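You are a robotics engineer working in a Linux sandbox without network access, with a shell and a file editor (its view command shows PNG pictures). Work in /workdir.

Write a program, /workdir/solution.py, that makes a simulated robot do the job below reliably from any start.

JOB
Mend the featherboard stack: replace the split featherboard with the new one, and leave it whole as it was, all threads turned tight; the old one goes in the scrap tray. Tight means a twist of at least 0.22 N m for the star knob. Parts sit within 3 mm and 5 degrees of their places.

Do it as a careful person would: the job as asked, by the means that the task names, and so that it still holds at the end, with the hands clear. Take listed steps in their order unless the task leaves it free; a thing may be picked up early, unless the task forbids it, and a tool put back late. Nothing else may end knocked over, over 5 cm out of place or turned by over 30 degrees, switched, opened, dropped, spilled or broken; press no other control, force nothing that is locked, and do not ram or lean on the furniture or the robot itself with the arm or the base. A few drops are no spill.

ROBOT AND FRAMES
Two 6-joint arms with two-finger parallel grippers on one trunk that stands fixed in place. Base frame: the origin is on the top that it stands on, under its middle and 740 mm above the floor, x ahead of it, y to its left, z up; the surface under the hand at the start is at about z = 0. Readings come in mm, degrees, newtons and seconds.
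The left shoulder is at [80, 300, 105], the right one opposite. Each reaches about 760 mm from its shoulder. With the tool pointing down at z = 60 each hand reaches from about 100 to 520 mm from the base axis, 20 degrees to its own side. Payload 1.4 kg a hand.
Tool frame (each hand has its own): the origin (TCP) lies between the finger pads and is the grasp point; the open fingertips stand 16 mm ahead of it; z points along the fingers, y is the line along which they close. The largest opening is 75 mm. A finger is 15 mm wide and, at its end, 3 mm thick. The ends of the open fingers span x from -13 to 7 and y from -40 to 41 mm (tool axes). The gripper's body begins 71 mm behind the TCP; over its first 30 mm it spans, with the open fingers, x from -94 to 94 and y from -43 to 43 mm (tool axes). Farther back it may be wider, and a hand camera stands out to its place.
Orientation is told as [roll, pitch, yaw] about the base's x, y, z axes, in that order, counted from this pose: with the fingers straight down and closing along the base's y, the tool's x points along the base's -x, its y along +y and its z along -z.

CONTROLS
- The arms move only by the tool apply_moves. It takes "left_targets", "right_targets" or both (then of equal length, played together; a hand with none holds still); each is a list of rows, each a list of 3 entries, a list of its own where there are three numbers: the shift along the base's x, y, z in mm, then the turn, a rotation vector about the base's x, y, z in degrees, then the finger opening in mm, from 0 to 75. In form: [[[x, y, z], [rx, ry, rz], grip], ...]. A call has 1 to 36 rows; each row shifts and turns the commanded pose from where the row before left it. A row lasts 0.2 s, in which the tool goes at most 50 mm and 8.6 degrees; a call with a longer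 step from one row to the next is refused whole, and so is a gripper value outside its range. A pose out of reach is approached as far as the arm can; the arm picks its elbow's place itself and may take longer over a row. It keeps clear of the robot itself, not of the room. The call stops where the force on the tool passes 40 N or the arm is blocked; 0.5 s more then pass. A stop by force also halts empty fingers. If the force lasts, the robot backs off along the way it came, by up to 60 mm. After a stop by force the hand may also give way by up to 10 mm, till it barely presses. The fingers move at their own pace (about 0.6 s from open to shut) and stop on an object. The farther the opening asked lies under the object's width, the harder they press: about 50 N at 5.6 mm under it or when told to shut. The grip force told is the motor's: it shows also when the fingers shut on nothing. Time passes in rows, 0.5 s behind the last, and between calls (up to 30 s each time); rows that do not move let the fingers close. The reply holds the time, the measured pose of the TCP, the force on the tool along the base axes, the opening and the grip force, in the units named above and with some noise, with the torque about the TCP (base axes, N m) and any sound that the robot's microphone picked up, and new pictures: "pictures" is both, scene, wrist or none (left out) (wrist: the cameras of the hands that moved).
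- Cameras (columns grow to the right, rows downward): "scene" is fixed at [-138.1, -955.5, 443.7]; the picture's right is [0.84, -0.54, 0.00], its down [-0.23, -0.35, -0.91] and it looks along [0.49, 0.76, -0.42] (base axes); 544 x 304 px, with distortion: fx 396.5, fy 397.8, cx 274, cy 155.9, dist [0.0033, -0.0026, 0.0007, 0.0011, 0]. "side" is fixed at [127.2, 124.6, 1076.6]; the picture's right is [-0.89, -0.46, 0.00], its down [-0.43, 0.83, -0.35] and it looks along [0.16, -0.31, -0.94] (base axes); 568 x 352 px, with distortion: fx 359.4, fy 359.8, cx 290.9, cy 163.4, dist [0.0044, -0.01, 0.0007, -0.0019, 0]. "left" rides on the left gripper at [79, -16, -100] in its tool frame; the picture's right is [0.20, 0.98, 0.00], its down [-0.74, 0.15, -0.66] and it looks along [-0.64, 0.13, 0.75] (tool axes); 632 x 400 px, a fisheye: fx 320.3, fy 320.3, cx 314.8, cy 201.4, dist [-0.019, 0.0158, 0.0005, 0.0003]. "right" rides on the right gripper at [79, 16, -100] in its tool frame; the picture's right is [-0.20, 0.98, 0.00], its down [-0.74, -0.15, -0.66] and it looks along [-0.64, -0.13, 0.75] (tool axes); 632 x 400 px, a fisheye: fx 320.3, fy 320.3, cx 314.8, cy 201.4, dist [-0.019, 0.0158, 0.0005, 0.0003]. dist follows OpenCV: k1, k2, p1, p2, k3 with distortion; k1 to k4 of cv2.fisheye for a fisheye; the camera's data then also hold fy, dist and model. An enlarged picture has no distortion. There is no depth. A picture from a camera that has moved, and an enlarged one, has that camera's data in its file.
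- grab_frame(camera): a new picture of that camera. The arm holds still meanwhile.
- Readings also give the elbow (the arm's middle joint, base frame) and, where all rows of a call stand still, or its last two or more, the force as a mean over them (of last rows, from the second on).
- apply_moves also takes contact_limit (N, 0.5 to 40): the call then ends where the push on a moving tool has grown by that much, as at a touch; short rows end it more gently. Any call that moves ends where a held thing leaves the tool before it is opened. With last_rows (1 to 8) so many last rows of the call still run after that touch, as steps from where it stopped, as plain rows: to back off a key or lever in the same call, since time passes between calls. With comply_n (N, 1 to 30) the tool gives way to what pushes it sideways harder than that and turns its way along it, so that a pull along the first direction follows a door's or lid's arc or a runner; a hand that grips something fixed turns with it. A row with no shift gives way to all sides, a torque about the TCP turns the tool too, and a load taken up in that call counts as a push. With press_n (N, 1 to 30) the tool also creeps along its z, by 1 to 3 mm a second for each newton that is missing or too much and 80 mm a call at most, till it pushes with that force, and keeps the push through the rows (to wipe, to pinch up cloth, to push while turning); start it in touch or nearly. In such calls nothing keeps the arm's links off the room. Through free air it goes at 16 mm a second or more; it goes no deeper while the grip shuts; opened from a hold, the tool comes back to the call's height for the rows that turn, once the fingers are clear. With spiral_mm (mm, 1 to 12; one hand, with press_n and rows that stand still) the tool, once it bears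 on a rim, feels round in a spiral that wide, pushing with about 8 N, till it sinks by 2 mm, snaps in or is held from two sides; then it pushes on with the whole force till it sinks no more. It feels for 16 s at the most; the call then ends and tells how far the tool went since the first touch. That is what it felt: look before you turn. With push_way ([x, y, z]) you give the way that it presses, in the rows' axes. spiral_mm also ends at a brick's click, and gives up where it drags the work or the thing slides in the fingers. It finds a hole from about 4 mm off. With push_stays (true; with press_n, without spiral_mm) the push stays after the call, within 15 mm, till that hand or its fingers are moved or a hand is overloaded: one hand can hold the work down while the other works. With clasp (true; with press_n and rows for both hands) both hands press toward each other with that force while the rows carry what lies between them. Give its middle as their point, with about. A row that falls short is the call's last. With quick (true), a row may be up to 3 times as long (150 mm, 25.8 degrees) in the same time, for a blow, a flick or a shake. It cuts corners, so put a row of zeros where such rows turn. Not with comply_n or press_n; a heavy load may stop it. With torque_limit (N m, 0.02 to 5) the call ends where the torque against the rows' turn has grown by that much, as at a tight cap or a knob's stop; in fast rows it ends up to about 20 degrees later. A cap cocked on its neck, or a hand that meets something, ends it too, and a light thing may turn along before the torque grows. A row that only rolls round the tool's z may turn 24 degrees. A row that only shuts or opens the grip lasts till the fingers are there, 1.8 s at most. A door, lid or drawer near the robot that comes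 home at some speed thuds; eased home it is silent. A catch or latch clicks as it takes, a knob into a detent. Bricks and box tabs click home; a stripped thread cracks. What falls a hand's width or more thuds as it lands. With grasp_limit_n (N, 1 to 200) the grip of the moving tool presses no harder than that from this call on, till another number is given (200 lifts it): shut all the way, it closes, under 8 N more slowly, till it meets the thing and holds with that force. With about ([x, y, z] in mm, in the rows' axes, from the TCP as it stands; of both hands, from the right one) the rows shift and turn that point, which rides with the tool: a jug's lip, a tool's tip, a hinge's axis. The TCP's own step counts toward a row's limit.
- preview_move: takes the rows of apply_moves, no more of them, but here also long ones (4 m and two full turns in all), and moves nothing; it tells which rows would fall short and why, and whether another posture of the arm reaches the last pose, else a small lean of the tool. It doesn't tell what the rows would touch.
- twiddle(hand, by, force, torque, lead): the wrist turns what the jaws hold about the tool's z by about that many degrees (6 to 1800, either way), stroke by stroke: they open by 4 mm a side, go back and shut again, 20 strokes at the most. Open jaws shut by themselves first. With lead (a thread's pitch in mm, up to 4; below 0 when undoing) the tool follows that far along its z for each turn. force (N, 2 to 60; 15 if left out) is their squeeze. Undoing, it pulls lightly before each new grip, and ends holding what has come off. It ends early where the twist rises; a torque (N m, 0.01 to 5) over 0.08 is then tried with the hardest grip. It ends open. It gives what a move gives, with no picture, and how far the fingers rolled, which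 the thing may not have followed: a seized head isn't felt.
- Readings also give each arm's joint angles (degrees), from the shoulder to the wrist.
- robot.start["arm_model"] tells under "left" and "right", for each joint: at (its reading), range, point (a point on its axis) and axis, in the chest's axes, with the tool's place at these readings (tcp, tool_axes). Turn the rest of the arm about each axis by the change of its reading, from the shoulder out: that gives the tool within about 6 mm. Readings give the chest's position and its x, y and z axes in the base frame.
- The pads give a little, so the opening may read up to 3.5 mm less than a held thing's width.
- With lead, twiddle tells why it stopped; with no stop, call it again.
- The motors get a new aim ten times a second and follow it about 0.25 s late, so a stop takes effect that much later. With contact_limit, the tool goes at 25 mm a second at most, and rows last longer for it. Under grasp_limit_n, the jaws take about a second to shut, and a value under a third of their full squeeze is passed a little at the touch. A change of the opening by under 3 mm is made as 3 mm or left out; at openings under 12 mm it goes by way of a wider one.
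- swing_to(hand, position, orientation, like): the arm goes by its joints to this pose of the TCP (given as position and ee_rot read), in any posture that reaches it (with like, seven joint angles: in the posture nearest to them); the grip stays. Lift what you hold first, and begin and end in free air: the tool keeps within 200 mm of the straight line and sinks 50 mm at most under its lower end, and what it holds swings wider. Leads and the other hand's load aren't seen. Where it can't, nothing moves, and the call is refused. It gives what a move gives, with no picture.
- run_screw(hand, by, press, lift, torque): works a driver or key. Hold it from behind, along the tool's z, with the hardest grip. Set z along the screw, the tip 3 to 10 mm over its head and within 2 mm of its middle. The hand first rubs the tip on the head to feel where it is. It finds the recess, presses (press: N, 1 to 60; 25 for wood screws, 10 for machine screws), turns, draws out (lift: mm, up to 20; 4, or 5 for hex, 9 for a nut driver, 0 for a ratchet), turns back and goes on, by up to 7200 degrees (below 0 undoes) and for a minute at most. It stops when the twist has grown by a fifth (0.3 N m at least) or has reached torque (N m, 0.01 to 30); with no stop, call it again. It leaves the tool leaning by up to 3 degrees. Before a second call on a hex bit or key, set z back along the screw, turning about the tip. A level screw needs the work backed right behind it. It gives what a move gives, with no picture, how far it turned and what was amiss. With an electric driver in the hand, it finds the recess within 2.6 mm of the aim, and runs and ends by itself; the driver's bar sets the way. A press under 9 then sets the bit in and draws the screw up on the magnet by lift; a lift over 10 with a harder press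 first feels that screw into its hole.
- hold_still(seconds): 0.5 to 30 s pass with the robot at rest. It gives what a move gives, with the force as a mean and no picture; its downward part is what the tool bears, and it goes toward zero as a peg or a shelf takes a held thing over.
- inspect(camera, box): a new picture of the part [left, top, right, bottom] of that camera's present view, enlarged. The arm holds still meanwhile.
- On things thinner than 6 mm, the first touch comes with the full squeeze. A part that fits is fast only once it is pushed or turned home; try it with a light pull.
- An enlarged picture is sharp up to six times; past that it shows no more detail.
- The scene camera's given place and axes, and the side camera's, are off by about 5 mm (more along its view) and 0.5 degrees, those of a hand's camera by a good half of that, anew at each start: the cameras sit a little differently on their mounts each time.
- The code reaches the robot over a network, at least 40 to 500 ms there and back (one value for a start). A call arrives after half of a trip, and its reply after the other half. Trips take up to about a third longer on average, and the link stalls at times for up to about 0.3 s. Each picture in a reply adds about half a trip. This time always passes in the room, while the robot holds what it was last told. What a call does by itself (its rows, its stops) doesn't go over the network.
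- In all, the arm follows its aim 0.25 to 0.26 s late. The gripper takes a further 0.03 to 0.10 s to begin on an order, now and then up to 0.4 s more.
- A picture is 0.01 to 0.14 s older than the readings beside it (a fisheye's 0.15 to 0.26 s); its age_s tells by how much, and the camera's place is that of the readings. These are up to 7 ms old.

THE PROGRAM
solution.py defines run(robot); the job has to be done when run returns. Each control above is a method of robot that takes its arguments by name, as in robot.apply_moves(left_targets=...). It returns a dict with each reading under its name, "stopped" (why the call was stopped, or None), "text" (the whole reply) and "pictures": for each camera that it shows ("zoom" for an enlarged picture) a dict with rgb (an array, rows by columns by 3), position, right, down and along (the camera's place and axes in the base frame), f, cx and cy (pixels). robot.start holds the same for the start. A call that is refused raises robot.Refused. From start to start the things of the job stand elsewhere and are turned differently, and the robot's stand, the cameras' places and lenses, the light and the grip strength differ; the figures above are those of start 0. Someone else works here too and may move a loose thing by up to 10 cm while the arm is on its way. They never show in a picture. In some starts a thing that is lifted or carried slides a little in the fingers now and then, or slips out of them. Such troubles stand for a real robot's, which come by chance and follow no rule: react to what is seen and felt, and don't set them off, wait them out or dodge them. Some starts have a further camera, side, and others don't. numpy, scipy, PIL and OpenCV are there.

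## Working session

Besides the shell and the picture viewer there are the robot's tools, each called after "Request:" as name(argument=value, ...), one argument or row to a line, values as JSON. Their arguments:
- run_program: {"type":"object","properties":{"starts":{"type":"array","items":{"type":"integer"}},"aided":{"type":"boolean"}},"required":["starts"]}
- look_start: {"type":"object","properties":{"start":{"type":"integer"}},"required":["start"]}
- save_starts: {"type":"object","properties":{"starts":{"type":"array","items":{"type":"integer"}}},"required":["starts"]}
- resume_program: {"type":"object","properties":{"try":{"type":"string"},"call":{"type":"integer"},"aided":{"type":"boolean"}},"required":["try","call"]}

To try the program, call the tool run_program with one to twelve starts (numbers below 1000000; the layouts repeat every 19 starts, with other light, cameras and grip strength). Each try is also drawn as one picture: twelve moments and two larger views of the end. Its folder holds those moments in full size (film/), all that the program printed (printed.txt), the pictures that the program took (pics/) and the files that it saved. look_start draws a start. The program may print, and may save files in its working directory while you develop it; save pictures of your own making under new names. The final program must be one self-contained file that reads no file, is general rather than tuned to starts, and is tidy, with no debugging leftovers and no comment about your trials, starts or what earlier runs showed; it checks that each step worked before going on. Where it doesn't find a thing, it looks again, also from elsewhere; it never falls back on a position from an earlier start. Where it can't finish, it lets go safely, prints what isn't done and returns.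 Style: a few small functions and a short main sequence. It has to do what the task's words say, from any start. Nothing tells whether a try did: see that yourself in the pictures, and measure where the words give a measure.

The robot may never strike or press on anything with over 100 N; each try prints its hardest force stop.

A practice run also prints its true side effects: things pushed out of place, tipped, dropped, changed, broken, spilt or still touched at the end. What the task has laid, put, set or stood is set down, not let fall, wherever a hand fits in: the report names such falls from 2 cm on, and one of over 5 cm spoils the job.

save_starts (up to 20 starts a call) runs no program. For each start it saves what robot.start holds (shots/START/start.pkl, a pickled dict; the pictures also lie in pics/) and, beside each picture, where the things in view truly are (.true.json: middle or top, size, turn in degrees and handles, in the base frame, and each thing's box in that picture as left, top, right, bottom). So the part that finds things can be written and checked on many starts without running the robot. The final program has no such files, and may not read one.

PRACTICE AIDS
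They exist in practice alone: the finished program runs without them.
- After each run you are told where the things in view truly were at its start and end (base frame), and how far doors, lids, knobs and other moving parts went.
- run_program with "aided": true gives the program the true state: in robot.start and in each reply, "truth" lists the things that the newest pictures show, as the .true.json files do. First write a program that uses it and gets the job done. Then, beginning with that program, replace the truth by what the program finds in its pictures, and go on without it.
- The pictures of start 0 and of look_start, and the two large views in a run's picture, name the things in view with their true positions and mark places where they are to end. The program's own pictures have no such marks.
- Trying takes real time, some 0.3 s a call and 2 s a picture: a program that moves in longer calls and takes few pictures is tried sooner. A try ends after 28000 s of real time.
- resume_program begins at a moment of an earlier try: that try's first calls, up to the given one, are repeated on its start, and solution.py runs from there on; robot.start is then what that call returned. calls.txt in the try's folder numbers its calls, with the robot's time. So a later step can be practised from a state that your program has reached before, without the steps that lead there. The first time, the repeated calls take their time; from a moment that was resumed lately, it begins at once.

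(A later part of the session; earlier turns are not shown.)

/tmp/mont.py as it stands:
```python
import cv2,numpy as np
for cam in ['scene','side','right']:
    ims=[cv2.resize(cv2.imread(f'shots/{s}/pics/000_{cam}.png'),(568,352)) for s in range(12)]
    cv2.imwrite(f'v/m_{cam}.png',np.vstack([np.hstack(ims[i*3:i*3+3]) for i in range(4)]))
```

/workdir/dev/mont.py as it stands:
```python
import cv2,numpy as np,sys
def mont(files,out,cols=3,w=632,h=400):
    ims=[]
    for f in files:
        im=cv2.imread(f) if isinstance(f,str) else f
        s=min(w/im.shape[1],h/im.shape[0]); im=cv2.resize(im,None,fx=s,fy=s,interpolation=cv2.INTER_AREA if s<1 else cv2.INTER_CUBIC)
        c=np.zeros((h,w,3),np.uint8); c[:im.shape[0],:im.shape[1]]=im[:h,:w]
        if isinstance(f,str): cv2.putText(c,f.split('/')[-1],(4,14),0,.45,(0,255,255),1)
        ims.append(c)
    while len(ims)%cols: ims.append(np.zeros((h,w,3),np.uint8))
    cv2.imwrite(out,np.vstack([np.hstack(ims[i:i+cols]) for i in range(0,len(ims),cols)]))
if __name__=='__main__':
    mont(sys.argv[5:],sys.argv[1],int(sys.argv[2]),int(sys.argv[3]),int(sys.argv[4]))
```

```bash
cd /workdir && cat src/c_job.py && cat src/z_dbg.py
```

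```text
# ---------------------------------------------------------------- handling

PITCH = 1.25
TIGHT = 0.55  # N m as read, which leaves a margin for the wrist's own friction


def holds(arm, part):
    return arm.grip == 0 and -4.5 < arm.width - part.width < 3


def hold(arm, part):
    """Note the part as held; the jaws have centred it and squared it up."""
    T = inv(arm.pose()) @ part.T
    ideal = min((inv(G) for G in part.grasps), key=lambda G: norm(gap(T, G)[3:]))
    part.T = nudge(gap(T, ideal) * (1, 0, 1, 0, 0, part.period < 180), ideal[:3, 3]) @ ideal
    part.slack, part.holder = HELD + (0, 0, 0, 0, 0, 4 * (part.period < 180)), arm


def watch(bench, arm, part, box=CLOSE_UP):
    """Look with a part in the hand, and find it anew between the fingers if it has slid."""
    if not holds(arm, part):
        raise Trouble(f'the {part.name} slipped out')
    before, slack = part.T, part.slack
    view = bench.look(arm, box)
    if not part.seen() or norm(gap(part.T, before)[:3]) > 1.5:
        part.slack = SLID
        turns = [(0, 0, a) for a in (0, 20, -20)] if part.period < 180 else [(a, 0, 0) for a in (0, 8, -8)]
        identify(bench, arm, view, part, [before @ nudge(np.r_[0, 0, 0, a], part.middle) for a in turns])
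        part.slack = slack


def lift(bench, arm, part):
    """Raise the gripped part clear of the table, or of the studs if it is on them."""
    top = STUD_TOP + 10 if apart(part.place(), part.seat) < 10 else 35
    arm.push(raised(arm.pose(), top - part.place()[2, 3]), speed=8)
    if part.place()[2, 3] < top - 8:
        arm.go(raised(arm.pose(), top - part.place()[2, 3]), speed=8)
    watch(bench, arm, part)


def let_go(arm, part, T, slack):
    """Ease off, open the jaws and rise clear of the part."""
    here = arm.pose()
    part.lay(T, slack)
    arm.play(arm.rows([here], 6) + arm.rest() + arm.rest(part.width + 16))
    arm.go(raised(here, 35), speed=12)


def best_grasp(bench, arm, part):
    """The grasp that leaves most room for the joints and round the fingers; None if the part is out of reach."""
    ranked = []
    for G in part.grasps:
        room = reach(arm, part.T @ G)
        if room > 2:
            ranked.append((min(room, 15) + 5 * min(clearance(bench, part, part.T @ G), 8), G))
    return max(ranked, key=lambda entry: entry[0])[1] if ranked else None


def pick(bench, arm, part):
    grasp = best_grasp(bench, arm, part)
    if grasp is None:
        raise Trouble(f'the {part.name} is out of reach')
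    arm.rest(part.width + 18)
    travel(bench, arm, raised(part.T @ grasp, 40))
    for height in (22, 0, 0):
        bench.look(arm)
        if not part.seen():
            raise Trouble(f'the {part.name} is not where it was')
        arm.go(raised(part.T @ grasp, height), speed=10)
        arm.settle(raised(part.T @ grasp, height), 1.2, 3)
    arm.play(arm.rest(0))
    if not holds(arm, part):
        raise Trouble(f'missed the {part.name}')
    hold(arm, part)
    lift(bench, arm, part)


def set_down(bench, arm, part, T):
    """Lower the held part to a pose till it bears, and let go of it."""
    arm.go(raised(T, 5) @ inv(part.T), speed=10)
    arm.push(raised(T, -5) @ inv(part.T), speed=4)
    let_go(arm, part, flat(part.place(), T[2, 3]), LYING)
    bench.look(arm)


def park(bench, arm, part):
    T = free_place(bench, arm, part)
    travel(bench, arm, raised(T, 25) @ inv(part.T))
    watch(bench, arm, part)
    set_down(bench, arm, part, T)


def scrap(bench, arm, part):
    """Lay the held part in the middle of the tray."""
    def middle():
        ways = [bench.tray.T @ pose((0, 0, 4), yaw) @ pose((-part.middle[0], 0, 0)) for yaw in (0, 180)]
        return max(ways, key=lambda T: min(reach(arm, T @ inv(part.T)), 12) - abs(wrap(yaw_of(T) - yaw_of(part.place()))) / 90)

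    travel(bench, arm, raised(middle(), 60) @ inv(part.T))
    bench.look(arm, None)
    if not bench.tray.seen():
        find(bench, bench.tray, bench.tray.T)
    travel(bench, arm, raised(middle(), 40) @ inv(part.T))
    watch(bench, arm, part)
    set_down(bench, arm, part, middle())


def slip_over(bench, arm, part, goal):
    """Bring the held part's holes over the tips of the studs, trying round about where it bears on them."""
    rings = [(r * np.cos(a), r * np.sin(a)) for r, n in ((0, 2), (1.5, 6), (0, 1), (3, 10)) for a in np.arange(n) * 2 * np.pi / n]
    travel(bench, arm, at_height(goal, STUD_TOP + 10) @ inv(part.T))
    watch(bench, arm, part)
    for k, (x, y) in enumerate(rings):
        over = pose((x, y, 0)) @ at_height(goal, STUD_TOP)
        arm.go(raised(over, 5) @ inv(part.T), speed=8)
        if k % 2 == 0:
            watch(bench, arm, part)
        arm.settle(raised(over, 3) @ inv(part.T), 0.7, 4)
        arm.push(raised(over, -8) @ inv(part.T), speed=3)
        if part.place()[2, 3] < STUD_TOP - 3.5:
            return
    raise Trouble(f'the {part.name} does not go over the studs')


def stack(bench, arm, part):
    """Lead the held part down the studs to its seat."""
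    goal = min((part.seat @ pose(yaw=a) for a in range(0, 360, part.period)), key=lambda T: abs(wrap(yaw_of(T) - yaw_of(part.place()))))
    slip_over(bench, arm, part, goal)
    for press in (5, 12):
        arm.push(raised(goal, -press) @ inv(part.T), speed=6)
        if part.place()[2, 3] < goal[2, 3] + 2:
            break
    let_go(arm, part, goal, SEATED)
    bench.look(arm)
    if not part.seen():
        raise Trouble(f'the {part.name} is not on its seat')


# ---------------------------------------------------------------- the knobs

def turn_rows(arm, knob, yaw, rise=0.0, spin=8):
    """Rows that turn the jaws about the knob's stud to a yaw, counted from the arm's bearing."""
    level = knob.T[2, 3] + knob.grasps[0][2, 3] + rise
    return arm.rows([hand_pose((*knob.seat[:2, 3], level), arm.bearing(knob.seat) + yaw)], 25, spin) + arm.rest()


def grip_knob(arm, knob, yaw):
    arm.play(turn_rows(arm, knob, yaw, spin=16), quick=True)
    arm.learn_aim()
    arm.play(turn_rows(arm, knob, yaw) + arm.rest(0))
    if not holds(arm, knob):
        raise Trouble('missed a star knob')


def hover_over(bench, arm, knob, yaw):
    arm.rest(knob.width + 18)
    travel(bench, arm, hand_pose(knob.T[:3, 3] + (0, 0, 55), arm.bearing(knob.seat) + yaw))
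    bench.look(arm)


def comes_off(arm, knob, yaw):
    """Pull lightly at the gripped knob; if it rises, note it as held."""
    level = arm.pose()[2, 3]
    arm.play(turn_rows(arm, knob, yaw, 11))
    if arm.pose()[2, 3] < level + 5.5:
        return False
    knob.T = raised(knob.T, arm.pose()[2, 3] - level)
    hold(arm, knob)
    return True


def unscrew(bench, arm, knob):
    """Undo a knob by half turns till a light pull lifts it."""
    hover_over(bench, arm, knob, -90)
    for _ in range(30):
        grip_knob(arm, knob, -90)
        knob.T = at_height(knob.T, min(knob.T[2, 3] + PITCH / 2, STUD_TOP - 6))
        arm.play(turn_rows(arm, knob, 90, spin=16), quick=True)
        if comes_off(arm, knob, 90):
            return lift(bench, arm, knob)
        arm.play(turn_rows(arm, knob, 90) + arm.rest(knob.width + 18))
    raise Trouble('a star knob does not come off')


def tighten(arm, knob):
    """Turn the gripped knob on in small steps, as far as the wrist can; tell whether it has come tight."""
    yaw = wrap(hand_angles(arm.pose())[0] - arm.bearing(knob.seat))
    while arm.twist < TIGHT and yaw > -86:
        yaw -= 4
        arm.play(turn_rows(arm, knob, yaw))
    return arm.twist >= TIGHT


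def screw_on(bench, arm, knob):
    """Set the held knob on its stud and run it down by half turns till it is tight."""
    goal = knob.seat @ pose(yaw=arm.bearing(knob.seat) + 90 - hand_angles(inv(knob.T))[0])
    slip_over(bench, arm, knob, goal)
    knob.lay(at_height(goal, arm.pose()[2, 3] - knob.grasps[0][2, 3]), THREADED)
    for stroke in range(30):
        arm.play(turn_rows(arm, knob, 90, -4))
        arm.play(turn_rows(arm, knob, -90, -4), torque_limit=0.2)
        if tighten(arm, knob):
            break
        if stroke == 2 and comes_off(arm, knob, -90):
            raise Trouble('a star knob has not taken its thread')
        knob.T = at_height(knob.T, np.clip(knob.T[2, 3] - PITCH / 2, knob.seat[2, 3], STUD_TOP - 7))
        arm.play(turn_rows(arm, knob, -90) + arm.rest(knob.width + 18))
        grip_knob(arm, knob, 90)
    else:
        raise Trouble('a star knob does not come tight')
    let_go(arm, knob, knob.T, THREADED)
    view = bench.look(arm)
    identify(bench, arm, view, knob, [knob.T @ pose(yaw=a) for a in (0, 20, -20)])
    if knob.T[2, 3] > knob.seat[2, 3] + 2:
        raise Trouble('a star knob binds above its seat')


def check_tight(bench, arm, knob):
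    hover_over(bench, arm, knob, 30)
    grip_knob(arm, knob, 30)
    tight = tighten(arm, knob)
    let_go(arm, knob, knob.T, THREADED)
    if not tight:
        raise Trouble('a star knob is not tight')


# ---------------------------------------------------------------- the job

def take(bench, part):
    """Get the part into the working hand: off its thread, from where it lies, or by way of the other arm."""
    arm, helper = bench.worker, bench.helper
    if part.holder is arm:
        return
    if part.slack is THREADED:
        return unscrew(bench, arm, part)
    if best_grasp(bench, arm, part) is None:
        call_helper(bench)
        near = part.T
        part.lay(None, LYING)
        if not search(bench, helper, part, near):
            part.T = near
            raise Trouble(f'the {helper.side} arm does not see the {part.name}')
        pick(bench, helper, part)
        park(bench, helper, part)
        retire(bench, helper)
        find(bench, part, part.T)
    pick(bench, arm, part)


def recover(bench, part):
    """After a mishap: get the hands clear, and find out where the part is."""
    near = part.place()
    for arm in (bench.worker, bench.helper):
        if part.holder is arm and holds(arm, part):
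            lift(bench, arm, part)
            return
    ...


def move(bench, part, deliver):
    take(bench, part)
    deliver(bench, bench.worker, part)


def run(robot):
    bench = Bench(robot)
    survey(bench)
    checkpoint(bench, 'survey')
    upper = [bench.spacer, bench.red, bench.bar]
    for part in bench.knobs + upper[::-1]:
        move(bench, part, park)
        checkpoint(bench, part.name)
    move(bench, bench.split, scrap)
    checkpoint(bench, 'apart')
    for part in [bench.new] + upper:
        move(bench, part, stack)
        checkpoint(bench, part.name)
    for knob in bench.knobs:
        move(bench, knob, screw_on)
        checkpoint(bench, 'knob')
    check_tight(bench, bench.worker, bench.knobs[0])
    retire(bench, bench.worker)
    print('The stack is mended.')


# ======== development hooks
import pickle, os, sys, traceback, time as _time
_N = [0]
_LOG = []
_OUT = open('dbg.txt', 'w')
_SPY = [None]
def _p(*a):
    print(*a, file=_OUT, flush=True)
def _draw(arm, view, things, screens):
    e = Edges(view, arm.camera(), things, screens)
    im = np.ascontiguousarray(view.image[..., ::-1]).astype(np.uint8)
    if len(e.P):
        r, v = e.offsets(3)
        for i, u in enumerate(e.pixel):
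            c = (255, 128, 0) if e.crease[i] else (0, 255, 0) if v[i] > .35 and abs(r[i]) < 1.6 else (255, 0, 255) if v[i] > .35 else (0, 255, 255)
            cv2.circle(im, tuple(np.int32(u * 16)), 11, c, -1, cv2.LINE_AA, 4)
    return im
_SHORT = {'station': 'st', 'scrap tray': 'tray', 'split featherboard': 'old', 'new featherboard': 'new', 'red featherboard': 'red', 'clamp bar': 'bar', 'star knob': 'knob', 'spacer': 'sp'}
def _v(x):
    return '(' + ' '.join(f'{a:.1f}' for a in x) + ')'
def _six(T):
    return _v(np.r_[T[:3, 3], Rotation.from_matrix(T[:3, :3]).as_euler('xyz', degrees=True)])
def _state(bench, arm):
    return dict(error=arm.error.copy(), doubt=arm.doubt.copy(), mount=arm.mount.copy(), base=arm.base.copy(), joints=arm.joints.copy(), width=arm.width, side=arm.side,
                things=[(None if t.T is None else t.T.copy(), t.slack, t.holder and t.holder.side) for t in bench.things])
_look = Bench.look
def _blook(self, arm, box=CLOSE_UP):
    before = arm.pose(); things = self.standing() + self.held(arm); Ts = [t.T for t in things]; pre = _state(self, arm)
    view = _look(self, arm, box)
    _N[0] += 1
    _p(f'  look {_N[0]} c{_SPY[0].n}', arm.side[0], _v(np.r_[arm.pose()[:3, 3], hand_angles(arm.pose())]), 'moved', _v(gap(arm.pose(), before)[:3]),
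       ' '.join(f'[{"*" if t.holder else ""}{_SHORT[t.name]} {t.match:.2f}/{t.edges}' + (' ' + _v(gap(t.T, T)[[0, 1, 2, 5]]) if np.abs(gap(t.T, T)).max() > 1 else '') + ']' for t, T in zip(things, Ts) if t.edges >= 15))
    cv2.imwrite(f'look{_N[0]:03d}.jpg', _draw(arm, view, things, [arm.hand()]), [cv2.IMWRITE_JPEG_QUALITY, 85])
    _LOG.append(('fit', dict(n=_N[0], pic=view.call, pre=pre, post=_state(self, arm))))
    return view
Bench.look = _blook
_identify = identify
def identify(bench, arm, view, thing, poses, *a, **k):
    before = thing.T
    r = _identify(bench, arm, view, thing, poses, *a, **k)
    _p('  identify', thing.name, len(poses), r, f'{thing.match:.2f}/{thing.edges}', _six(thing.place()) if thing.T is not None else None, _v(gap(thing.T, before)) if before is not None and thing.T is not None else '')
    if r: cv2.imwrite(f'look{_N[0]:03d}i.jpg', _draw(arm, view, [thing], bench.screens(arm, thing)), [cv2.IMWRITE_JPEG_QUALITY, 85])
    return r
def _trace(name):
    f = globals().get(name)
    if f is None: return
    def g(*a, **k):
        parts = [x for x in a if isinstance(x, Thing)]
        _p(f'> {name}', *[t.name + ' ' + (_six(t.place()) if t.T is not None else '') for t in parts], f'c{_SPY[0].n} t{_SPY[0].t}')
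        try:
            r = f(*a, **k)
        except Trouble as e:
            _p(f'! {name}: {e}'); raise
        if name in ('slip_over', 'recover', 'find'): _p(f'< {name}', *[_six(t.place()) for t in parts if t.T is not None], f'c{_SPY[0].n}')
        return r
    globals()[name] = g
for _n in 'survey find pick park scrap stack slip_over unscrew screw_on check_tight recover call_helper set_down right_up'.split(): _trace(_n)
_tighten = tighten
def tighten(arm, knob):
    r = _tighten(arm, knob)
    if r or arm.twist > .15: _p('  tighten', r, arm.twist, f'z {knob.T[2, 3]:.1f}', f'c{_SPY[0].n}')
    return r
_vinit = View.__init__
def _vi(self, picture):
    _vinit(self, picture); self.call = picture.get('call')
View.__init__ = _vi
class _Spy:
    def __init__(self, robot):
        self._r = robot; self.start = robot.start; self.Refused = robot.Refused; self.n = 0; self.t = 0; self.truth = {}
    def __getattr__(self, name):
        def call(**kw):
            r = getattr(self._r, name)(**kw); self.n += 1; self.t = r.get('time', self.t)
            for p in r.get('pictures', {}).values(): p['call'] = self.n
            _LOG.append((name, kw, r))
            if r.get('stopped') and 'torque grew' not in r['stopped']: _p(f'  call {self.n} {name} STOPPED:', r['stopped'])
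            for line in r.get('text', '').split('\n'):
                if 'sound' in line or 'hear' in line or 'short' in line: _p(f'  call {self.n}', line)
            return r
        return call
_run = run
def run(robot):
    np.set_printoptions(suppress=True, linewidth=220)
    _LOG.append(('start', {}, robot.start)); pickle.dump(robot.start, open('start.pkl', 'wb'))
    _SPY[0] = _Spy(robot)
    try:
        _run(_SPY[0])
    except Trouble as e:
        print('TROUBLE', e); _p(traceback.format_exc())
    finally:
        pickle.dump(_LOG, open('log.pkl', 'wb'))
_SLACKS = ['FIXED', 'SEATED', 'THREADED', 'LYING']
def checkpoint(bench, tag):
    spy = _SPY[0]
    state = dict(arms={a.side: {k: v for k, v in a.__dict__.items() if k not in ('robot', 'reply')} for a in (bench.worker, bench.helper)},
                 things=[(t.T, next((n for n in _SLACKS if globals()[n] is t.slack), t.slack), t.holder and t.holder.side) for t in bench.things])
    pickle.dump(state, open(f'state{spy.n}.pkl', 'wb')); _p('CHECKPOINT', tag, spy.n)
def restore(robot, run, n):
    state = pickle.load(open(f'/workdir/runs/{run}/state{n}.pkl', 'rb'))
    first = pickle.load(open(f'/workdir/runs/{run}/start.pkl', 'rb'))
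    now = robot.start; robot.start = first
    pickle.dump(first, open('start.pkl', 'wb'))
    bench = Bench(robot); arms = {a.side: a for a in (bench.worker, bench.helper)}
    for a in arms.values(): a.__dict__.update(state['arms'][a.side])
    for t, (T, slack, side) in zip(bench.things, state['things']): t.T, t.slack, t.holder = T, globals()[slack] if isinstance(slack, str) else slack, side and arms[side]
    return bench
```

```bash
cd /workdir && cut -c1-230 runs/017_start1/dbg.txt
```

```text
> survey c0 t0
  look 1 c7 r (2.5 -45.8 125.2 -59.4 0.0 0.4) moved (1.0 -0.2 -0.2) [st 0.82/278] [red 0.89/56] [bar 1.00/35] [knob 0.85/88] [knob 0.89/18]
  look 2 c8 r (2.3 -45.8 124.8 -59.4 0.0 0.4) moved (-0.3 -0.0 -0.3) [st 0.82/328] [red 0.90/63] [bar 1.00/18] [knob 0.84/86] [knob 0.77/22]
  look 3 c10 r (-0.7 44.9 124.0 59.5 0.2 -0.2) moved (0.1 -0.0 0.1) [st 0.90/431] [red 1.00/41] [bar 0.54/39] [knob 0.85/61] [knob 0.89/91 (0.1 -0.1 -1.1 -0.5)]
  look 4 c11 r (-0.5 44.8 123.5 59.4 0.3 -0.3) moved (0.3 -0.1 -0.5) [st 0.88/324] [sp 0.95/37] [red 0.93/80] [bar 0.74/43] [knob 0.62/42 (-0.0 -0.0 -0.0 -1.5)] [knob 0.78/83]
> find scrap tray  c11 t18.4
  look 5 c13 r (-32.7 -4.6 134.6 9.8 0.0 -0.2) moved (-0.0 1.3 0.9) [st 0.81/507] [old 0.97/61] [sp 0.90/49] [red 0.98/83] [bar 0.77/61] [knob 0.82/67 (0.0 -0.0 0.3 2.3)] [knob 0.71/51]
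  identify scrap tray 8 False 0.60/0 None 
  look 6 c15 r (-33.7 -277.9 136.4 -40.4 -0.4 -0.2) moved (-0.0 0.1 -0.2) [st 0.89/133]
  identify scrap tray 8 True 0.75/104 (-4.8 -292.2 0.0 0.0 0.0 0.4) 
< find (-4.8 -292.2 0.0 0.0 0.0 0.4) c15
> find new featherboard  c15 t28.8
  look 7 c17 r (-157.1 45.0 135.6 34.5 0.1 0.3) moved (-0.1 0.7 1.4) [st 0.96/284] [tray 0.65/52 (0.5 4.1 0.0 0.7)] [old 0.96/78] [sp 0.86/36] [red 1.00/66] [bar 0.85/34] [knob 0.80/54] [knob 0.67/24 (0.0 -0.0 0.3 3.1)]
  identify new featherboard 8 True 0.90/218 (-82.8 -13.0 0.0 0.0 0.0 -171.0) 
< find (-82.8 -13.0 0.0 0.0 0.0 -171.0) c17
CHECKPOINT survey 17
> unscrew star knob (0.0 -40.1 59.6 0.0 0.0 1.0) c17 t35.1
  look 8 c19 r (-1.0 -40.9 114.8 -87.8 -0.1 0.1) moved (-1.1 -1.0 -0.5) [st 0.81/247] [tray 0.90/31 (-0.1 -3.0 0.0 -0.4)] [new 0.75/159] [red 0.91/55] [bar 0.97/40] [knob 0.85/84] [knob 0.68/25 (-0.0 0.1 -1.3 -2.6)]
  look 9 c85 r (-1.2 -40.3 108.7 91.7 -0.4 0.7) moved (0.3 0.6 -0.4) [st 0.84/383] [old 0.75/16] [new 0.87/172] [red 0.82/67] [bar 0.84/67] [knob 0.84/76 (-0.0 0.0 1.7 -0.1)] [*knob 0.67/64 (-0.3 -0.3 0.0 6.2)]
> park star knob (-1.2 -40.1 83.7 0.3 0.7 -6.1) c85 t179.9
  look 10 c87 r (-108.8 99.1 51.4 97.4 -0.3 -0.1) moved (1.8 -0.4 0.6) [st 0.75/16] [new 0.86/70] [*knob 0.89/63]
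> set_down star knob (-108.6 99.4 26.4 0.4 -0.1 -1.0) c87 t186.0
  look 11 c92 r (-109.3 99.3 58.4 98.1 -0.0 0.1) moved (0.4 -0.2 -0.0) [st 0.74/19] [new 0.76/70] [knob 0.85/85]
CHECKPOINT star knob 92
> unscrew star knob (0.1 40.0 59.5 0.0 0.0 0.2) c92 t191.8
  look 12 c94 r (-1.7 41.5 113.7 -72.1 0.2 -0.3) moved (-1.6 1.1 -0.8) [st 0.87/353] [tray 0.28/18] [old 0.87/30] [new 0.84/199] [red 0.94/118] [bar 0.97/89] [knob 0.27/15] [knob 0.82/84]
  look 13 c160 r (-1.3 38.2 108.6 106.4 -0.3 0.8) moved (0.7 -0.8 -0.3) [st 0.82/299] [new 0.77/106] [red 0.91/79] [bar 0.94/87] [knob 0.95/91 (-1.7 -1.3 0.0 0.3)] [*knob 0.90/62 (-0.3 -0.1 0.0 2.1)]
> park star knob (-1.6 38.4 83.4 0.0 0.8 -1.6) c160 t335.6
  look 14 c162 r (-20.3 148.7 51.2 107.5 -0.2 0.0) moved (-0.3 -0.7 -1.0) [st 0.99/96] [knob 0.80/20] [*knob 0.84/62]
> set_down star knob (-20.4 148.9 26.0 0.2 0.1 -0.7) c162 t340.6
  look 15 c167 r (-20.6 149.0 56.4 108.2 0.2 0.3) moved (0.3 0.2 0.1) [st 1.00/96] [knob 0.83/24] [knob 0.82/84]
CHECKPOINT star knob 167
> pick clamp bar (-0.0 -0.2 52.0 0.0 0.0 0.1) c167 t346.4
  look 16 c169 r (-0.4 1.3 111.3 -89.4 0.1 -0.3) moved (-0.6 1.4 1.0) [st 0.80/306] [tray 0.48/21] [new 0.79/190] [red 0.86/107] [bar 0.97/132]
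  look 17 c172 r (0.2 -0.0 91.4 -89.9 0.1 0.1) moved (-0.4 -0.2 0.2) [st 0.83/286] [tray 0.29/21] [new 0.79/172] [red 0.86/92] [bar 0.95/133]
  look 18 c174 r (0.8 -0.5 70.3 -90.3 -0.1 0.1) moved (0.0 -0.8 0.1) [st 0.81/293] [new 0.75/142] [red 0.76/93] [bar 0.97/120]
  look 19 c180 r (-0.5 0.6 97.1 -90.1 -0.0 -0.8) moved (0.5 -0.2 -0.1) [st 0.86/288] [new 0.80/188] [red 0.75/57] [*bar 0.88/120]
> park clamp bar (-0.9 1.2 78.7 -0.0 0.8 0.2) c180 t364.9
  look 20 c182 r (-159.9 -121.1 40.7 -90.2 -0.5 -0.3) moved (0.6 -0.3 0.5) [new 0.38/37] [*bar 0.84/121]
> set_down clamp bar (-160.2 -120.6 22.3 -0.5 0.3 -0.1) c182 t371.0
  look 21 c187 r (-161.3 -118.7 50.4 -90.1 -0.1 -0.3) moved (0.0 0.1 0.1) [new 0.33/39] [bar 0.71/167]
CHECKPOINT clamp bar 187
> pick red featherboard (-0.2 0.2 38.0 0.0 0.0 0.4) c187 t376.6
  look 22 c189 r (7.4 -1.3 97.4 -89.8 0.3 -0.1) moved (-0.5 -0.6 0.0) [st 0.77/335] [tray 0.58/26] [new 0.84/128] [red 0.74/141] [bar 0.90/77 (-1.8 2.3 0.0 -0.8)]
  look 23 c193 r (9.2 0.8 78.1 -89.8 -0.2 -0.0) moved (-0.5 0.2 -0.7) [st 0.77/328] [tray 0.36/22] [new 0.80/104] [red 0.65/173] [bar 0.87/53]
  look 24 c195 r (9.1 0.6 56.3 -89.4 -0.1 0.1) moved (-0.1 0.4 0.0) [st 0.79/303] [new 0.81/52] [red 0.70/175]
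  look 25 c199 r (8.4 -0.1 96.1 -89.4 0.0 -0.7) moved (0.2 0.4 -0.4) [st 0.79/268] [tray 0.27/15] [new 0.76/143] [bar 0.94/90] [*red 0.62/172]
> park red featherboard (-0.8 -0.6 79.2 -0.0 0.7 0.5) c199 t391.3
  look 26 c201 r (-129.0 178.9 40.8 -0.1 0.0 -0.2) moved (0.1 -0.2 0.2) [new 0.93/15] [knob 0.82/55] [knob 1.00/23] [*red 0.56/172]
  identify red featherboard 3 False 0.60/0 (-128.6 169.8 23.7 0.0 0.2 89.8) (0.0 0.0 0.0 0.0 0.0 0.0)
> set_down red featherboard (-128.6 169.8 23.7 0.0 0.2 89.8) c201 t398.1
  look 27 c206 r (-130.4 176.8 52.0 0.4 0.5 -0.4) moved (0.4 -0.5 -1.2) [new 0.85/26] [red 0.64/195 (1.1 -0.6 0.0 0.1)] [knob 0.79/48] [knob 0.98/60]
CHECKPOINT red featherboard 206
> pick spacer (-0.2 -0.1 20.0 0.0 0.0 0.1) c206 t404.5
  look 28 c208 r (-0.0 1.5 84.9 -89.5 -0.4 0.3) moved (-0.3 0.6 1.3) [st 0.82/378] [tray 0.33/24] [old 0.58/45] [new 0.86/121] [sp 0.74/137] [bar 0.94/83]
  look 29 c211 r (0.5 0.4 64.2 -89.9 -0.1 0.2) moved (0.2 -0.0 0.3) [st 0.80/374] [old 0.55/42] [new 0.78/96] [sp 0.73/144] [bar 0.85/39]
  look 30 c213 r (-1.3 -0.2 40.9 -90.1 0.1 0.0) moved (0.1 0.1 -0.1) [st 0.84/297] [old 0.57/51] [new 0.83/59] [sp 0.74/148]
  look 31 c218 r (-0.9 -0.3 102.3 -90.0 -0.0 -0.4) moved (0.3 -0.5 -0.2) [st 0.85/282] [tray 0.70/20 (-0.2 1.8 0.0 -0.5)] [old 0.55/53] [new 0.78/183] [bar 0.91/108] [*sp 0.55/140]
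  identify spacer 3 False 0.60/0 (-1.0 -0.3 82.3 -0.0 0.4 -0.0) (0.0 0.0 0.0 0.0 0.0 0.0)
> park spacer (-1.0 -0.3 82.3 -0.0 0.4 -0.0) c218 t420.5
  look 32 c220 r (-119.7 -260.3 45.5 -89.9 -0.2 -0.3) moved (-0.0 -0.0 0.0) [*sp 0.65/140]
> set_down spacer (-120.0 -260.0 25.6 -0.2 0.3 0.3) c220 t427.8
  look 33 c225 r (-120.2 -257.6 53.8 -90.2 0.2 -0.2) moved (-0.4 0.4 -2.0) [sp 0.58/180 (-0.5 1.1 0.0 -0.1)]
CHECKPOINT spacer 225
> pick split featherboard (0.2 -0.1 6.0 0.0 0.0 0.4) c225 t433.8
  look 34 c227 r (10.5 -1.5 70.3 -89.8 0.2 0.5) moved (0.6 -0.7 1.9) [st 0.74/399] [old 0.73/134] [new 0.80/75] [bar 0.94/17 (0.0 1.1 0.0 -0.3)]
  look 35 c229 r (8.9 -0.3 48.5 -89.8 0.2 0.4) moved (-0.1 0.1 0.3) [st 0.75/364] [old 0.70/145] [new 0.83/36]
  look 36 c231 r (8.6 0.5 26.3 -89.9 0.0 0.1) moved (0.5 0.3 0.6) [st 0.69/284] [old 0.69/155] [new 1.00/19]
  look 37 c235 r (7.3 -0.5 98.7 -90.0 -0.5 -0.7) moved (-0.2 0.2 -0.7) [st 0.82/285] [new 0.75/142] [bar 0.90/93] [*old 0.71/173]
> scrap split featherboard (-2.2 -0.9 79.8 -0.5 0.7 0.2) c235 t448.2
  look 38 c237 r (-4.6 -288.4 77.9 -90.4 -0.3 -0.5) moved (0.4 0.5 -1.9) [st 0.36/47] [tray 0.96/49] [sp 0.57/204] [bar 0.90/61] [*old 0.77/172]
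  look 39 c239 r (-3.0 -289.5 62.5 -90.5 -0.1 -0.2) moved (-0.1 0.5 -0.4) [st 0.71/17] [tray 0.70/57 (0.1 -2.6 0.0 0.1)] [sp 0.60/65] [*old 0.73/172]
> set_down split featherboard (-12.5 -289.8 43.5 -0.1 0.2 -0.3) c239 t454.6
  look 40 c244 r (-2.2 -290.6 54.9 -89.9 0.1 -0.3) moved (0.4 0.2 -0.7) [tray 0.70/53] [old 0.83/198] [sp 0.68/50]
CHECKPOINT apart 244
> pick new featherboard (-82.8 -12.4 0.0 0.0 0.0 -170.9) c244 t460.7
  look 41 c246 r (-89.0 -13.2 63.1 99.0 -0.2 0.0) moved (1.9 0.1 2.0) [st 0.34/134] [new 0.81/180 (1.2 -0.1 0.0 0.2)] [red 1.00/31 (0.4 2.4 0.0 -1.0)] [bar 0.83/35 (1.4 -0.7 0.0 -0.6)] [knob 0.87/76 (1.1 0.8 0.0 0.5)] [knob 0.93/1
  look 42 c249 r (-90.9 -13.8 42.4 99.5 0.2 0.1) moved (-0.0 -0.1 0.1) [st 0.33/91] [new 0.76/198] [bar 0.93/30 (0.7 0.3 0.0 1.2)] [knob 0.79/39]
  look 43 c251 r (-90.3 -13.9 20.6 99.4 0.1 -0.3) moved (0.6 0.2 0.1) [st 1.00/27] [new 0.73/205]
  look 44 c255 r (-90.9 -14.2 51.2 99.3 0.3 0.5) moved (-0.5 0.1 -0.2) [st 0.30/118] [bar 0.70/40] [knob 0.92/25 (0.2 -0.6 0.0 1.0)] [*new 0.76/172]
> stack new featherboard (-82.1 -13.0 32.6 0.3 -0.5 -170.8) c255 t477.8
> slip_over new featherboard (-82.1 -13.0 32.6 0.3 -0.5 -170.8) c255 t477.8
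  look 45 c257 r (8.6 -0.4 102.6 -89.7 -0.0 -0.2) moved (-0.7 -0.6 0.5) [st 0.78/296] [bar 0.90/93 (-1.4 -0.5 0.0 -0.1)] [*new 0.69/172]
  look 46 c259 r (8.2 -0.3 98.9 -89.8 -0.0 -0.2) moved (0.1 -0.2 0.1) [st 0.80/291] [bar 0.94/90] [*new 0.68/172]
< slip_over (-0.1 -0.2 66.4 0.0 -0.0 -0.0) c262
  look 47 c266 r (8.1 1.1 56.8 -90.1 0.3 0.3) moved (-0.4 -0.4 0.3) [st 0.80/395] [new 0.86/155]
CHECKPOINT new featherboard 266
> pick spacer (-120.3 -259.9 0.0 0.0 0.0 -0.5) c266 t496.5
  look 48 c268 r (-119.1 -258.6 63.0 -90.5 -0.1 0.3) moved (-0.1 0.6 -0.6) [old 0.29/78] [sp 0.57/180]
! pick: the spacer is not where it was
Traceback (most recent call last):
  File "solution.py", line 1225, in run
    _run(_SPY[0])
    ~~~~^^^^^^^^^
  File "solution.py", line 1130, in run
    move(bench, part, stack)
    ~~~~^^^^^^^^^^^^^^^^^^^^
  File "solution.py", line 1115, in move
    take(bench, part)
    ~~~~^^^^^^^^^^^^^
  File "solution.py", line 1101, in take
    pick(bench, arm, part)
    ~~~~^^^^^^^^^^^^^^^^^^
  File "solution.py", line 1190, in g
    r = f(*a, **k)
  File "solution.py", line 922, in pick
    raise Trouble(f'the {part.name} is not where it was')
<run_path>.Trouble: the spacer is not where it was
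```

View /workdir/runs/017_start1/film.png

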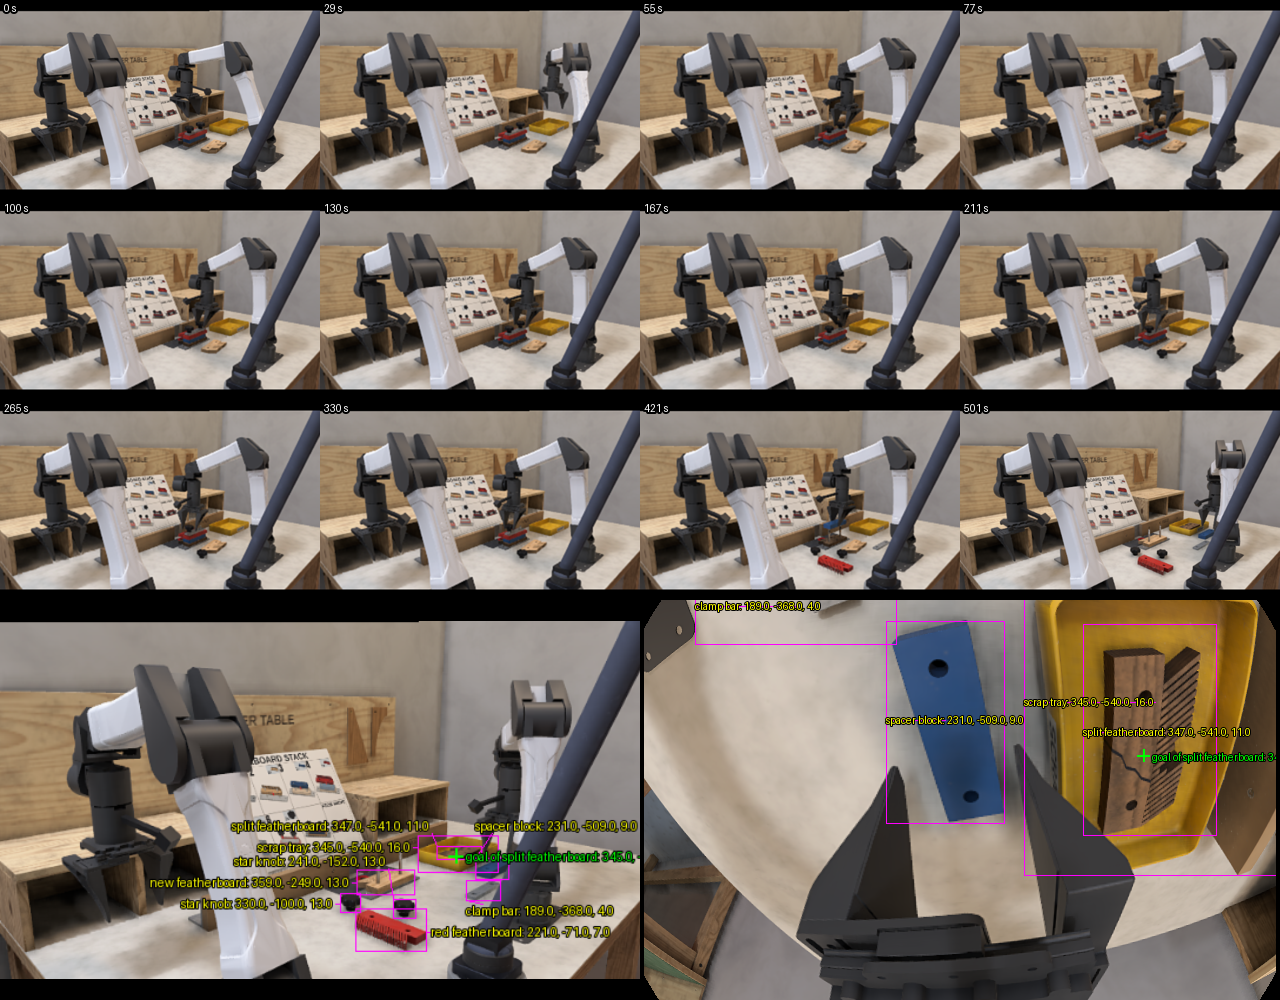

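```bash
cd /workdir && python3 dev/mont.py v/a.png 2 632 632 runs/017_start1/look048.jpg runs/017_start1/look031.jpg runs/017_start1/look026.jpg runs/017_start1/look041.jpg; cut -c1-200 runs/017_start15/dbg.txt | tail -75
```

```text
  look 55 c282 l (19.6 283.3 58.7 -95.2 0.3 -0.1) moved (-2.6 2.1 -1.2) [st 0.73/63] [new 0.87/198] [sp 0.59/157]
  look 56 c287 l (20.6 282.0 39.8 -95.3 0.0 -0.2) moved (-0.4 0.1 -0.1) [st 0.94/16] [new 0.90/211 (0.1 1.1 0.0 0.2)] [sp 0.60/81 (0.5 1.0 0.0 0.2)]
  look 57 c292 l (21.7 282.7 19.0 -94.9 0.0 -0.2) moved (-0.2 0.1 0.1) [new 0.86/205] [sp 1.00/38]
  look 58 c296 l (21.6 283.5 48.7 -95.0 0.5 -0.5) moved (0.1 -0.1 0.1) [st 0.89/19] [sp 0.44/54] [*new 0.92/175]
> park new featherboard (30.4 281.8 29.4 -0.5 -0.5 175.2) c296 t603.8
  look 59 c298 l (-0.9 241.2 43.4 -0.6 0.0 0.0) moved (0.1 -0.1 -0.0) [sp 0.26/87] [*new 0.87/174]
> set_down new featherboard (0.3 250.3 24.2 -0.0 0.0 -90.4) c298 t611.2
  look 60 c303 l (-1.0 241.1 50.7 -0.6 -0.1 -0.0) moved (0.8 -0.1 -0.1) [st 1.00/19] [new 0.87/211] [sp 0.29/78]
> find new featherboard (0.8 249.6 0.0 0.0 0.0 -90.4) c304 t622.9
  look 61 c306 r (-91.6 199.2 139.8 58.4 -0.7 0.0) moved (1.8 -0.4 1.7) [st 0.91/614] [sp 0.56/207] [red 0.90/114]
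  identify new featherboard 8 True 0.86/128 (1.1 249.1 0.0 0.0 0.0 -90.6) 
< find (1.1 249.1 0.0 0.0 0.0 -90.6) c306
> pick new featherboard (1.1 249.1 0.0 0.0 0.0 -90.6) c306 t626.9
  look 62 c308 r (1.2 242.3 59.8 0.1 -0.1 -0.1) moved (-0.5 0.7 -0.7) [st 0.82/74] [new 0.74/194] [sp 0.57/89]
  look 63 c313 r (1.6 241.5 42.2 -0.4 -0.2 0.2) moved (0.2 -0.2 -0.3) [st 0.81/43] [new 0.79/206] [sp 0.78/60]
  look 64 c318 r (1.8 241.4 20.7 -0.5 -0.2 0.2) moved (0.1 0.1 0.0) [st 1.00/18] [new 0.79/194] [sp 0.83/35]
  look 65 c325 r (1.6 242.7 49.4 -1.0 0.1 0.0) moved (-0.3 -0.2 -0.3) [st 0.58/59] [sp 0.58/91] [*new 0.66/170]
> stack new featherboard (0.7 251.6 30.4 -0.1 0.0 -90.7) c325 t652.6
> slip_over new featherboard (0.7 251.6 30.4 -0.1 0.0 -90.7) c325 t652.6
  look 66 c327 r (6.5 1.3 100.4 89.3 0.3 0.3) moved (-0.8 0.4 0.7) [st 0.83/242] [sp 0.49/74] [red 0.57/44] [knob 0.58/19] [knob 0.81/48] [*new 0.75/170]
  look 67 c329 r (8.7 1.4 99.8 89.8 -0.3 -0.2) moved (-0.4 0.3 0.1) [st 0.83/230] [sp 0.50/72] [red 0.62/39] [knob 0.80/44] [*new 0.77/170]
< slip_over (0.6 -0.2 67.2 -0.0 -0.1 0.1) c333
  look 68 c338 r (8.1 0.1 57.1 89.9 -0.1 -0.2) moved (0.2 -0.6 0.2) [st 0.82/406] [new 0.88/162] [sp 1.00/38]
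CHECKPOINT new featherboard 338
> pick spacer (2.3 159.8 0.0 0.0 0.0 -90.3) c338 t673.2
  look 69 c340 r (6.0 157.6 62.6 -0.7 -0.3 -0.2) moved (1.2 -1.4 -0.0) [st 0.83/224] [new 0.92/53] [sp 0.65/173]
  look 70 c343 r (2.5 159.8 43.7 0.2 0.1 -0.0) moved (-0.1 0.2 -0.4) [st 0.70/119] [new 0.87/39] [sp 0.63/182]
  look 71 c347 r (1.8 159.2 20.6 0.3 -0.1 0.0) moved (0.1 0.2 -0.2) [st 0.61/59] [new 0.92/25] [sp 0.61/176]
  look 72 c351 r (1.1 159.4 47.9 0.1 0.6 -0.5) moved (0.0 0.2 -0.1) [st 0.80/166] [new 0.93/42] [*sp 0.64/139]
> stack spacer (1.4 159.0 27.9 -0.6 -0.5 -89.8) c351 t690.9
> slip_over spacer (1.4 159.0 27.9 -0.6 -0.5 -89.8) c351 t690.9
  look 73 c353 r (-1.9 2.2 101.7 90.0 0.4 0.4) moved (-1.3 1.1 0.4) [st 0.83/338] [new 0.97/32] [red 0.32/113] [knob 0.58/31] [knob 0.86/63] [*sp 0.62/139]
  look 74 c355 r (-0.7 -1.7 99.8 89.8 -0.1 0.0) moved (0.2 -0.3 0.0) [st 0.83/332] [new 1.00/19] [red 0.30/108] [knob 0.66/29] [knob 0.85/59] [*sp 0.65/139]
< slip_over (0.1 0.2 67.9 0.1 0.0 0.1) c359
  look 75 c363 r (-0.6 -1.1 72.5 89.8 0.2 0.6) moved (0.5 -0.9 0.3) [st 0.78/406] [new 0.94/89] [sp 0.74/142] [red 0.57/28] [knob 0.29/17] [knob 0.87/38]
CHECKPOINT spacer 363
> pick red featherboard (-128.1 151.1 0.0 0.0 0.0 -0.2) c363 t709.2
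  look 76 c365 r (-118.9 149.7 58.6 89.8 0.4 0.1) moved (-0.3 -0.5 -1.4) [red 0.76/192 (-1.1 -0.8 0.0 -0.0)]
  look 77 c368 r (-120.1 150.6 40.4 89.9 -0.0 -0.1) moved (-0.1 -0.2 -0.2) [red 0.71/207]
  look 78 c371 r (-120.5 150.6 19.0 89.8 -0.1 -0.2) moved (-0.1 -0.1 0.0) [red 0.66/194]
  look 79 c375 r (-121.8 148.3 48.5 89.8 0.8 0.5) moved (0.0 0.0 0.0) [*red 0.77/163]
> stack red featherboard (-130.8 148.3 29.9 -0.8 0.5 -0.3) c375 t725.1
> slip_over red featherboard (-130.8 148.3 29.9 -0.8 0.5 -0.3) c375 t725.1
  look 80 c377 r (7.9 1.9 102.3 90.0 0.0 -0.1) moved (0.3 1.9 1.3) [st 0.83/227] [new 0.88/17] [knob 0.53/17] [knob 0.79/48] [*red 0.67/157]
  look 81 c379 r (8.0 0.2 97.8 90.0 0.1 0.0) moved (-0.0 -0.0 0.3) [st 0.83/228] [new 0.93/15] [knob 0.50/16] [knob 0.82/45] [*red 0.69/157]
< slip_over (0.5 0.0 67.8 -0.1 -0.1 0.1) c381
  look 82 c385 r (9.4 -2.0 89.8 89.9 0.2 0.1) moved (0.1 -0.4 0.2) [st 0.81/380] [red 0.70/162] [knob 0.83/36]
CHECKPOINT red featherboard 385
> pick clamp bar (-109.7 -130.3 0.0 0.0 0.0 -0.8) c385 t739.7
  look 83 c387 r (-108.0 -129.7 59.3 -90.6 0.1 -0.0) moved (0.3 -0.1 0.8) [bar 0.82/170 (0.2 -1.5 0.0 0.6)]
  look 84 c390 r (-109.9 -132.2 38.9 -90.4 0.1 -0.4) moved (-0.1 0.1 0.3) [bar 0.77/169]
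  look 85 c395 r (-108.7 -132.4 20.4 -90.3 -0.2 0.5) moved (0.1 0.0 0.3) [bar 0.68/168 (-0.1 -1.0 0.0 -0.1)]
! pick: something is in the way of the right arm
Traceback (most recent call last):
  File "solution.py", line 1225, in run
    _run(_SPY[0])
    ~~~~^^^^^^^^^
  File "solution.py", line 1130, in run
    move(bench, part, stack)
    ~~~~^^^^^^^^^^^^^^^^^^^^
  File "solution.py", line 1115, in move
    take(bench, part)
    ~~~~^^^^^^^^^^^^^
  File "solution.py", line 1101, in take
    pick(bench, arm, part)
    ~~~~^^^^^^^^^^^^^^^^^^
  File "solution.py", line 1190, in g
    r = f(*a, **k)
  File "solution.py", line 923, in pick
    arm.go(raised(part.T @ grasp, height), speed=10)
    ~~~~~~^^^^^^^^^^^^^^^^^^^^^^^^^^^^^^^^^^^^^^^^^^
  File "solution.py", line 541, in go
    raise Trouble(f'something is in the way of the {self.side} arm')
<run_path>.Trouble: something is in the way of the right arm
```

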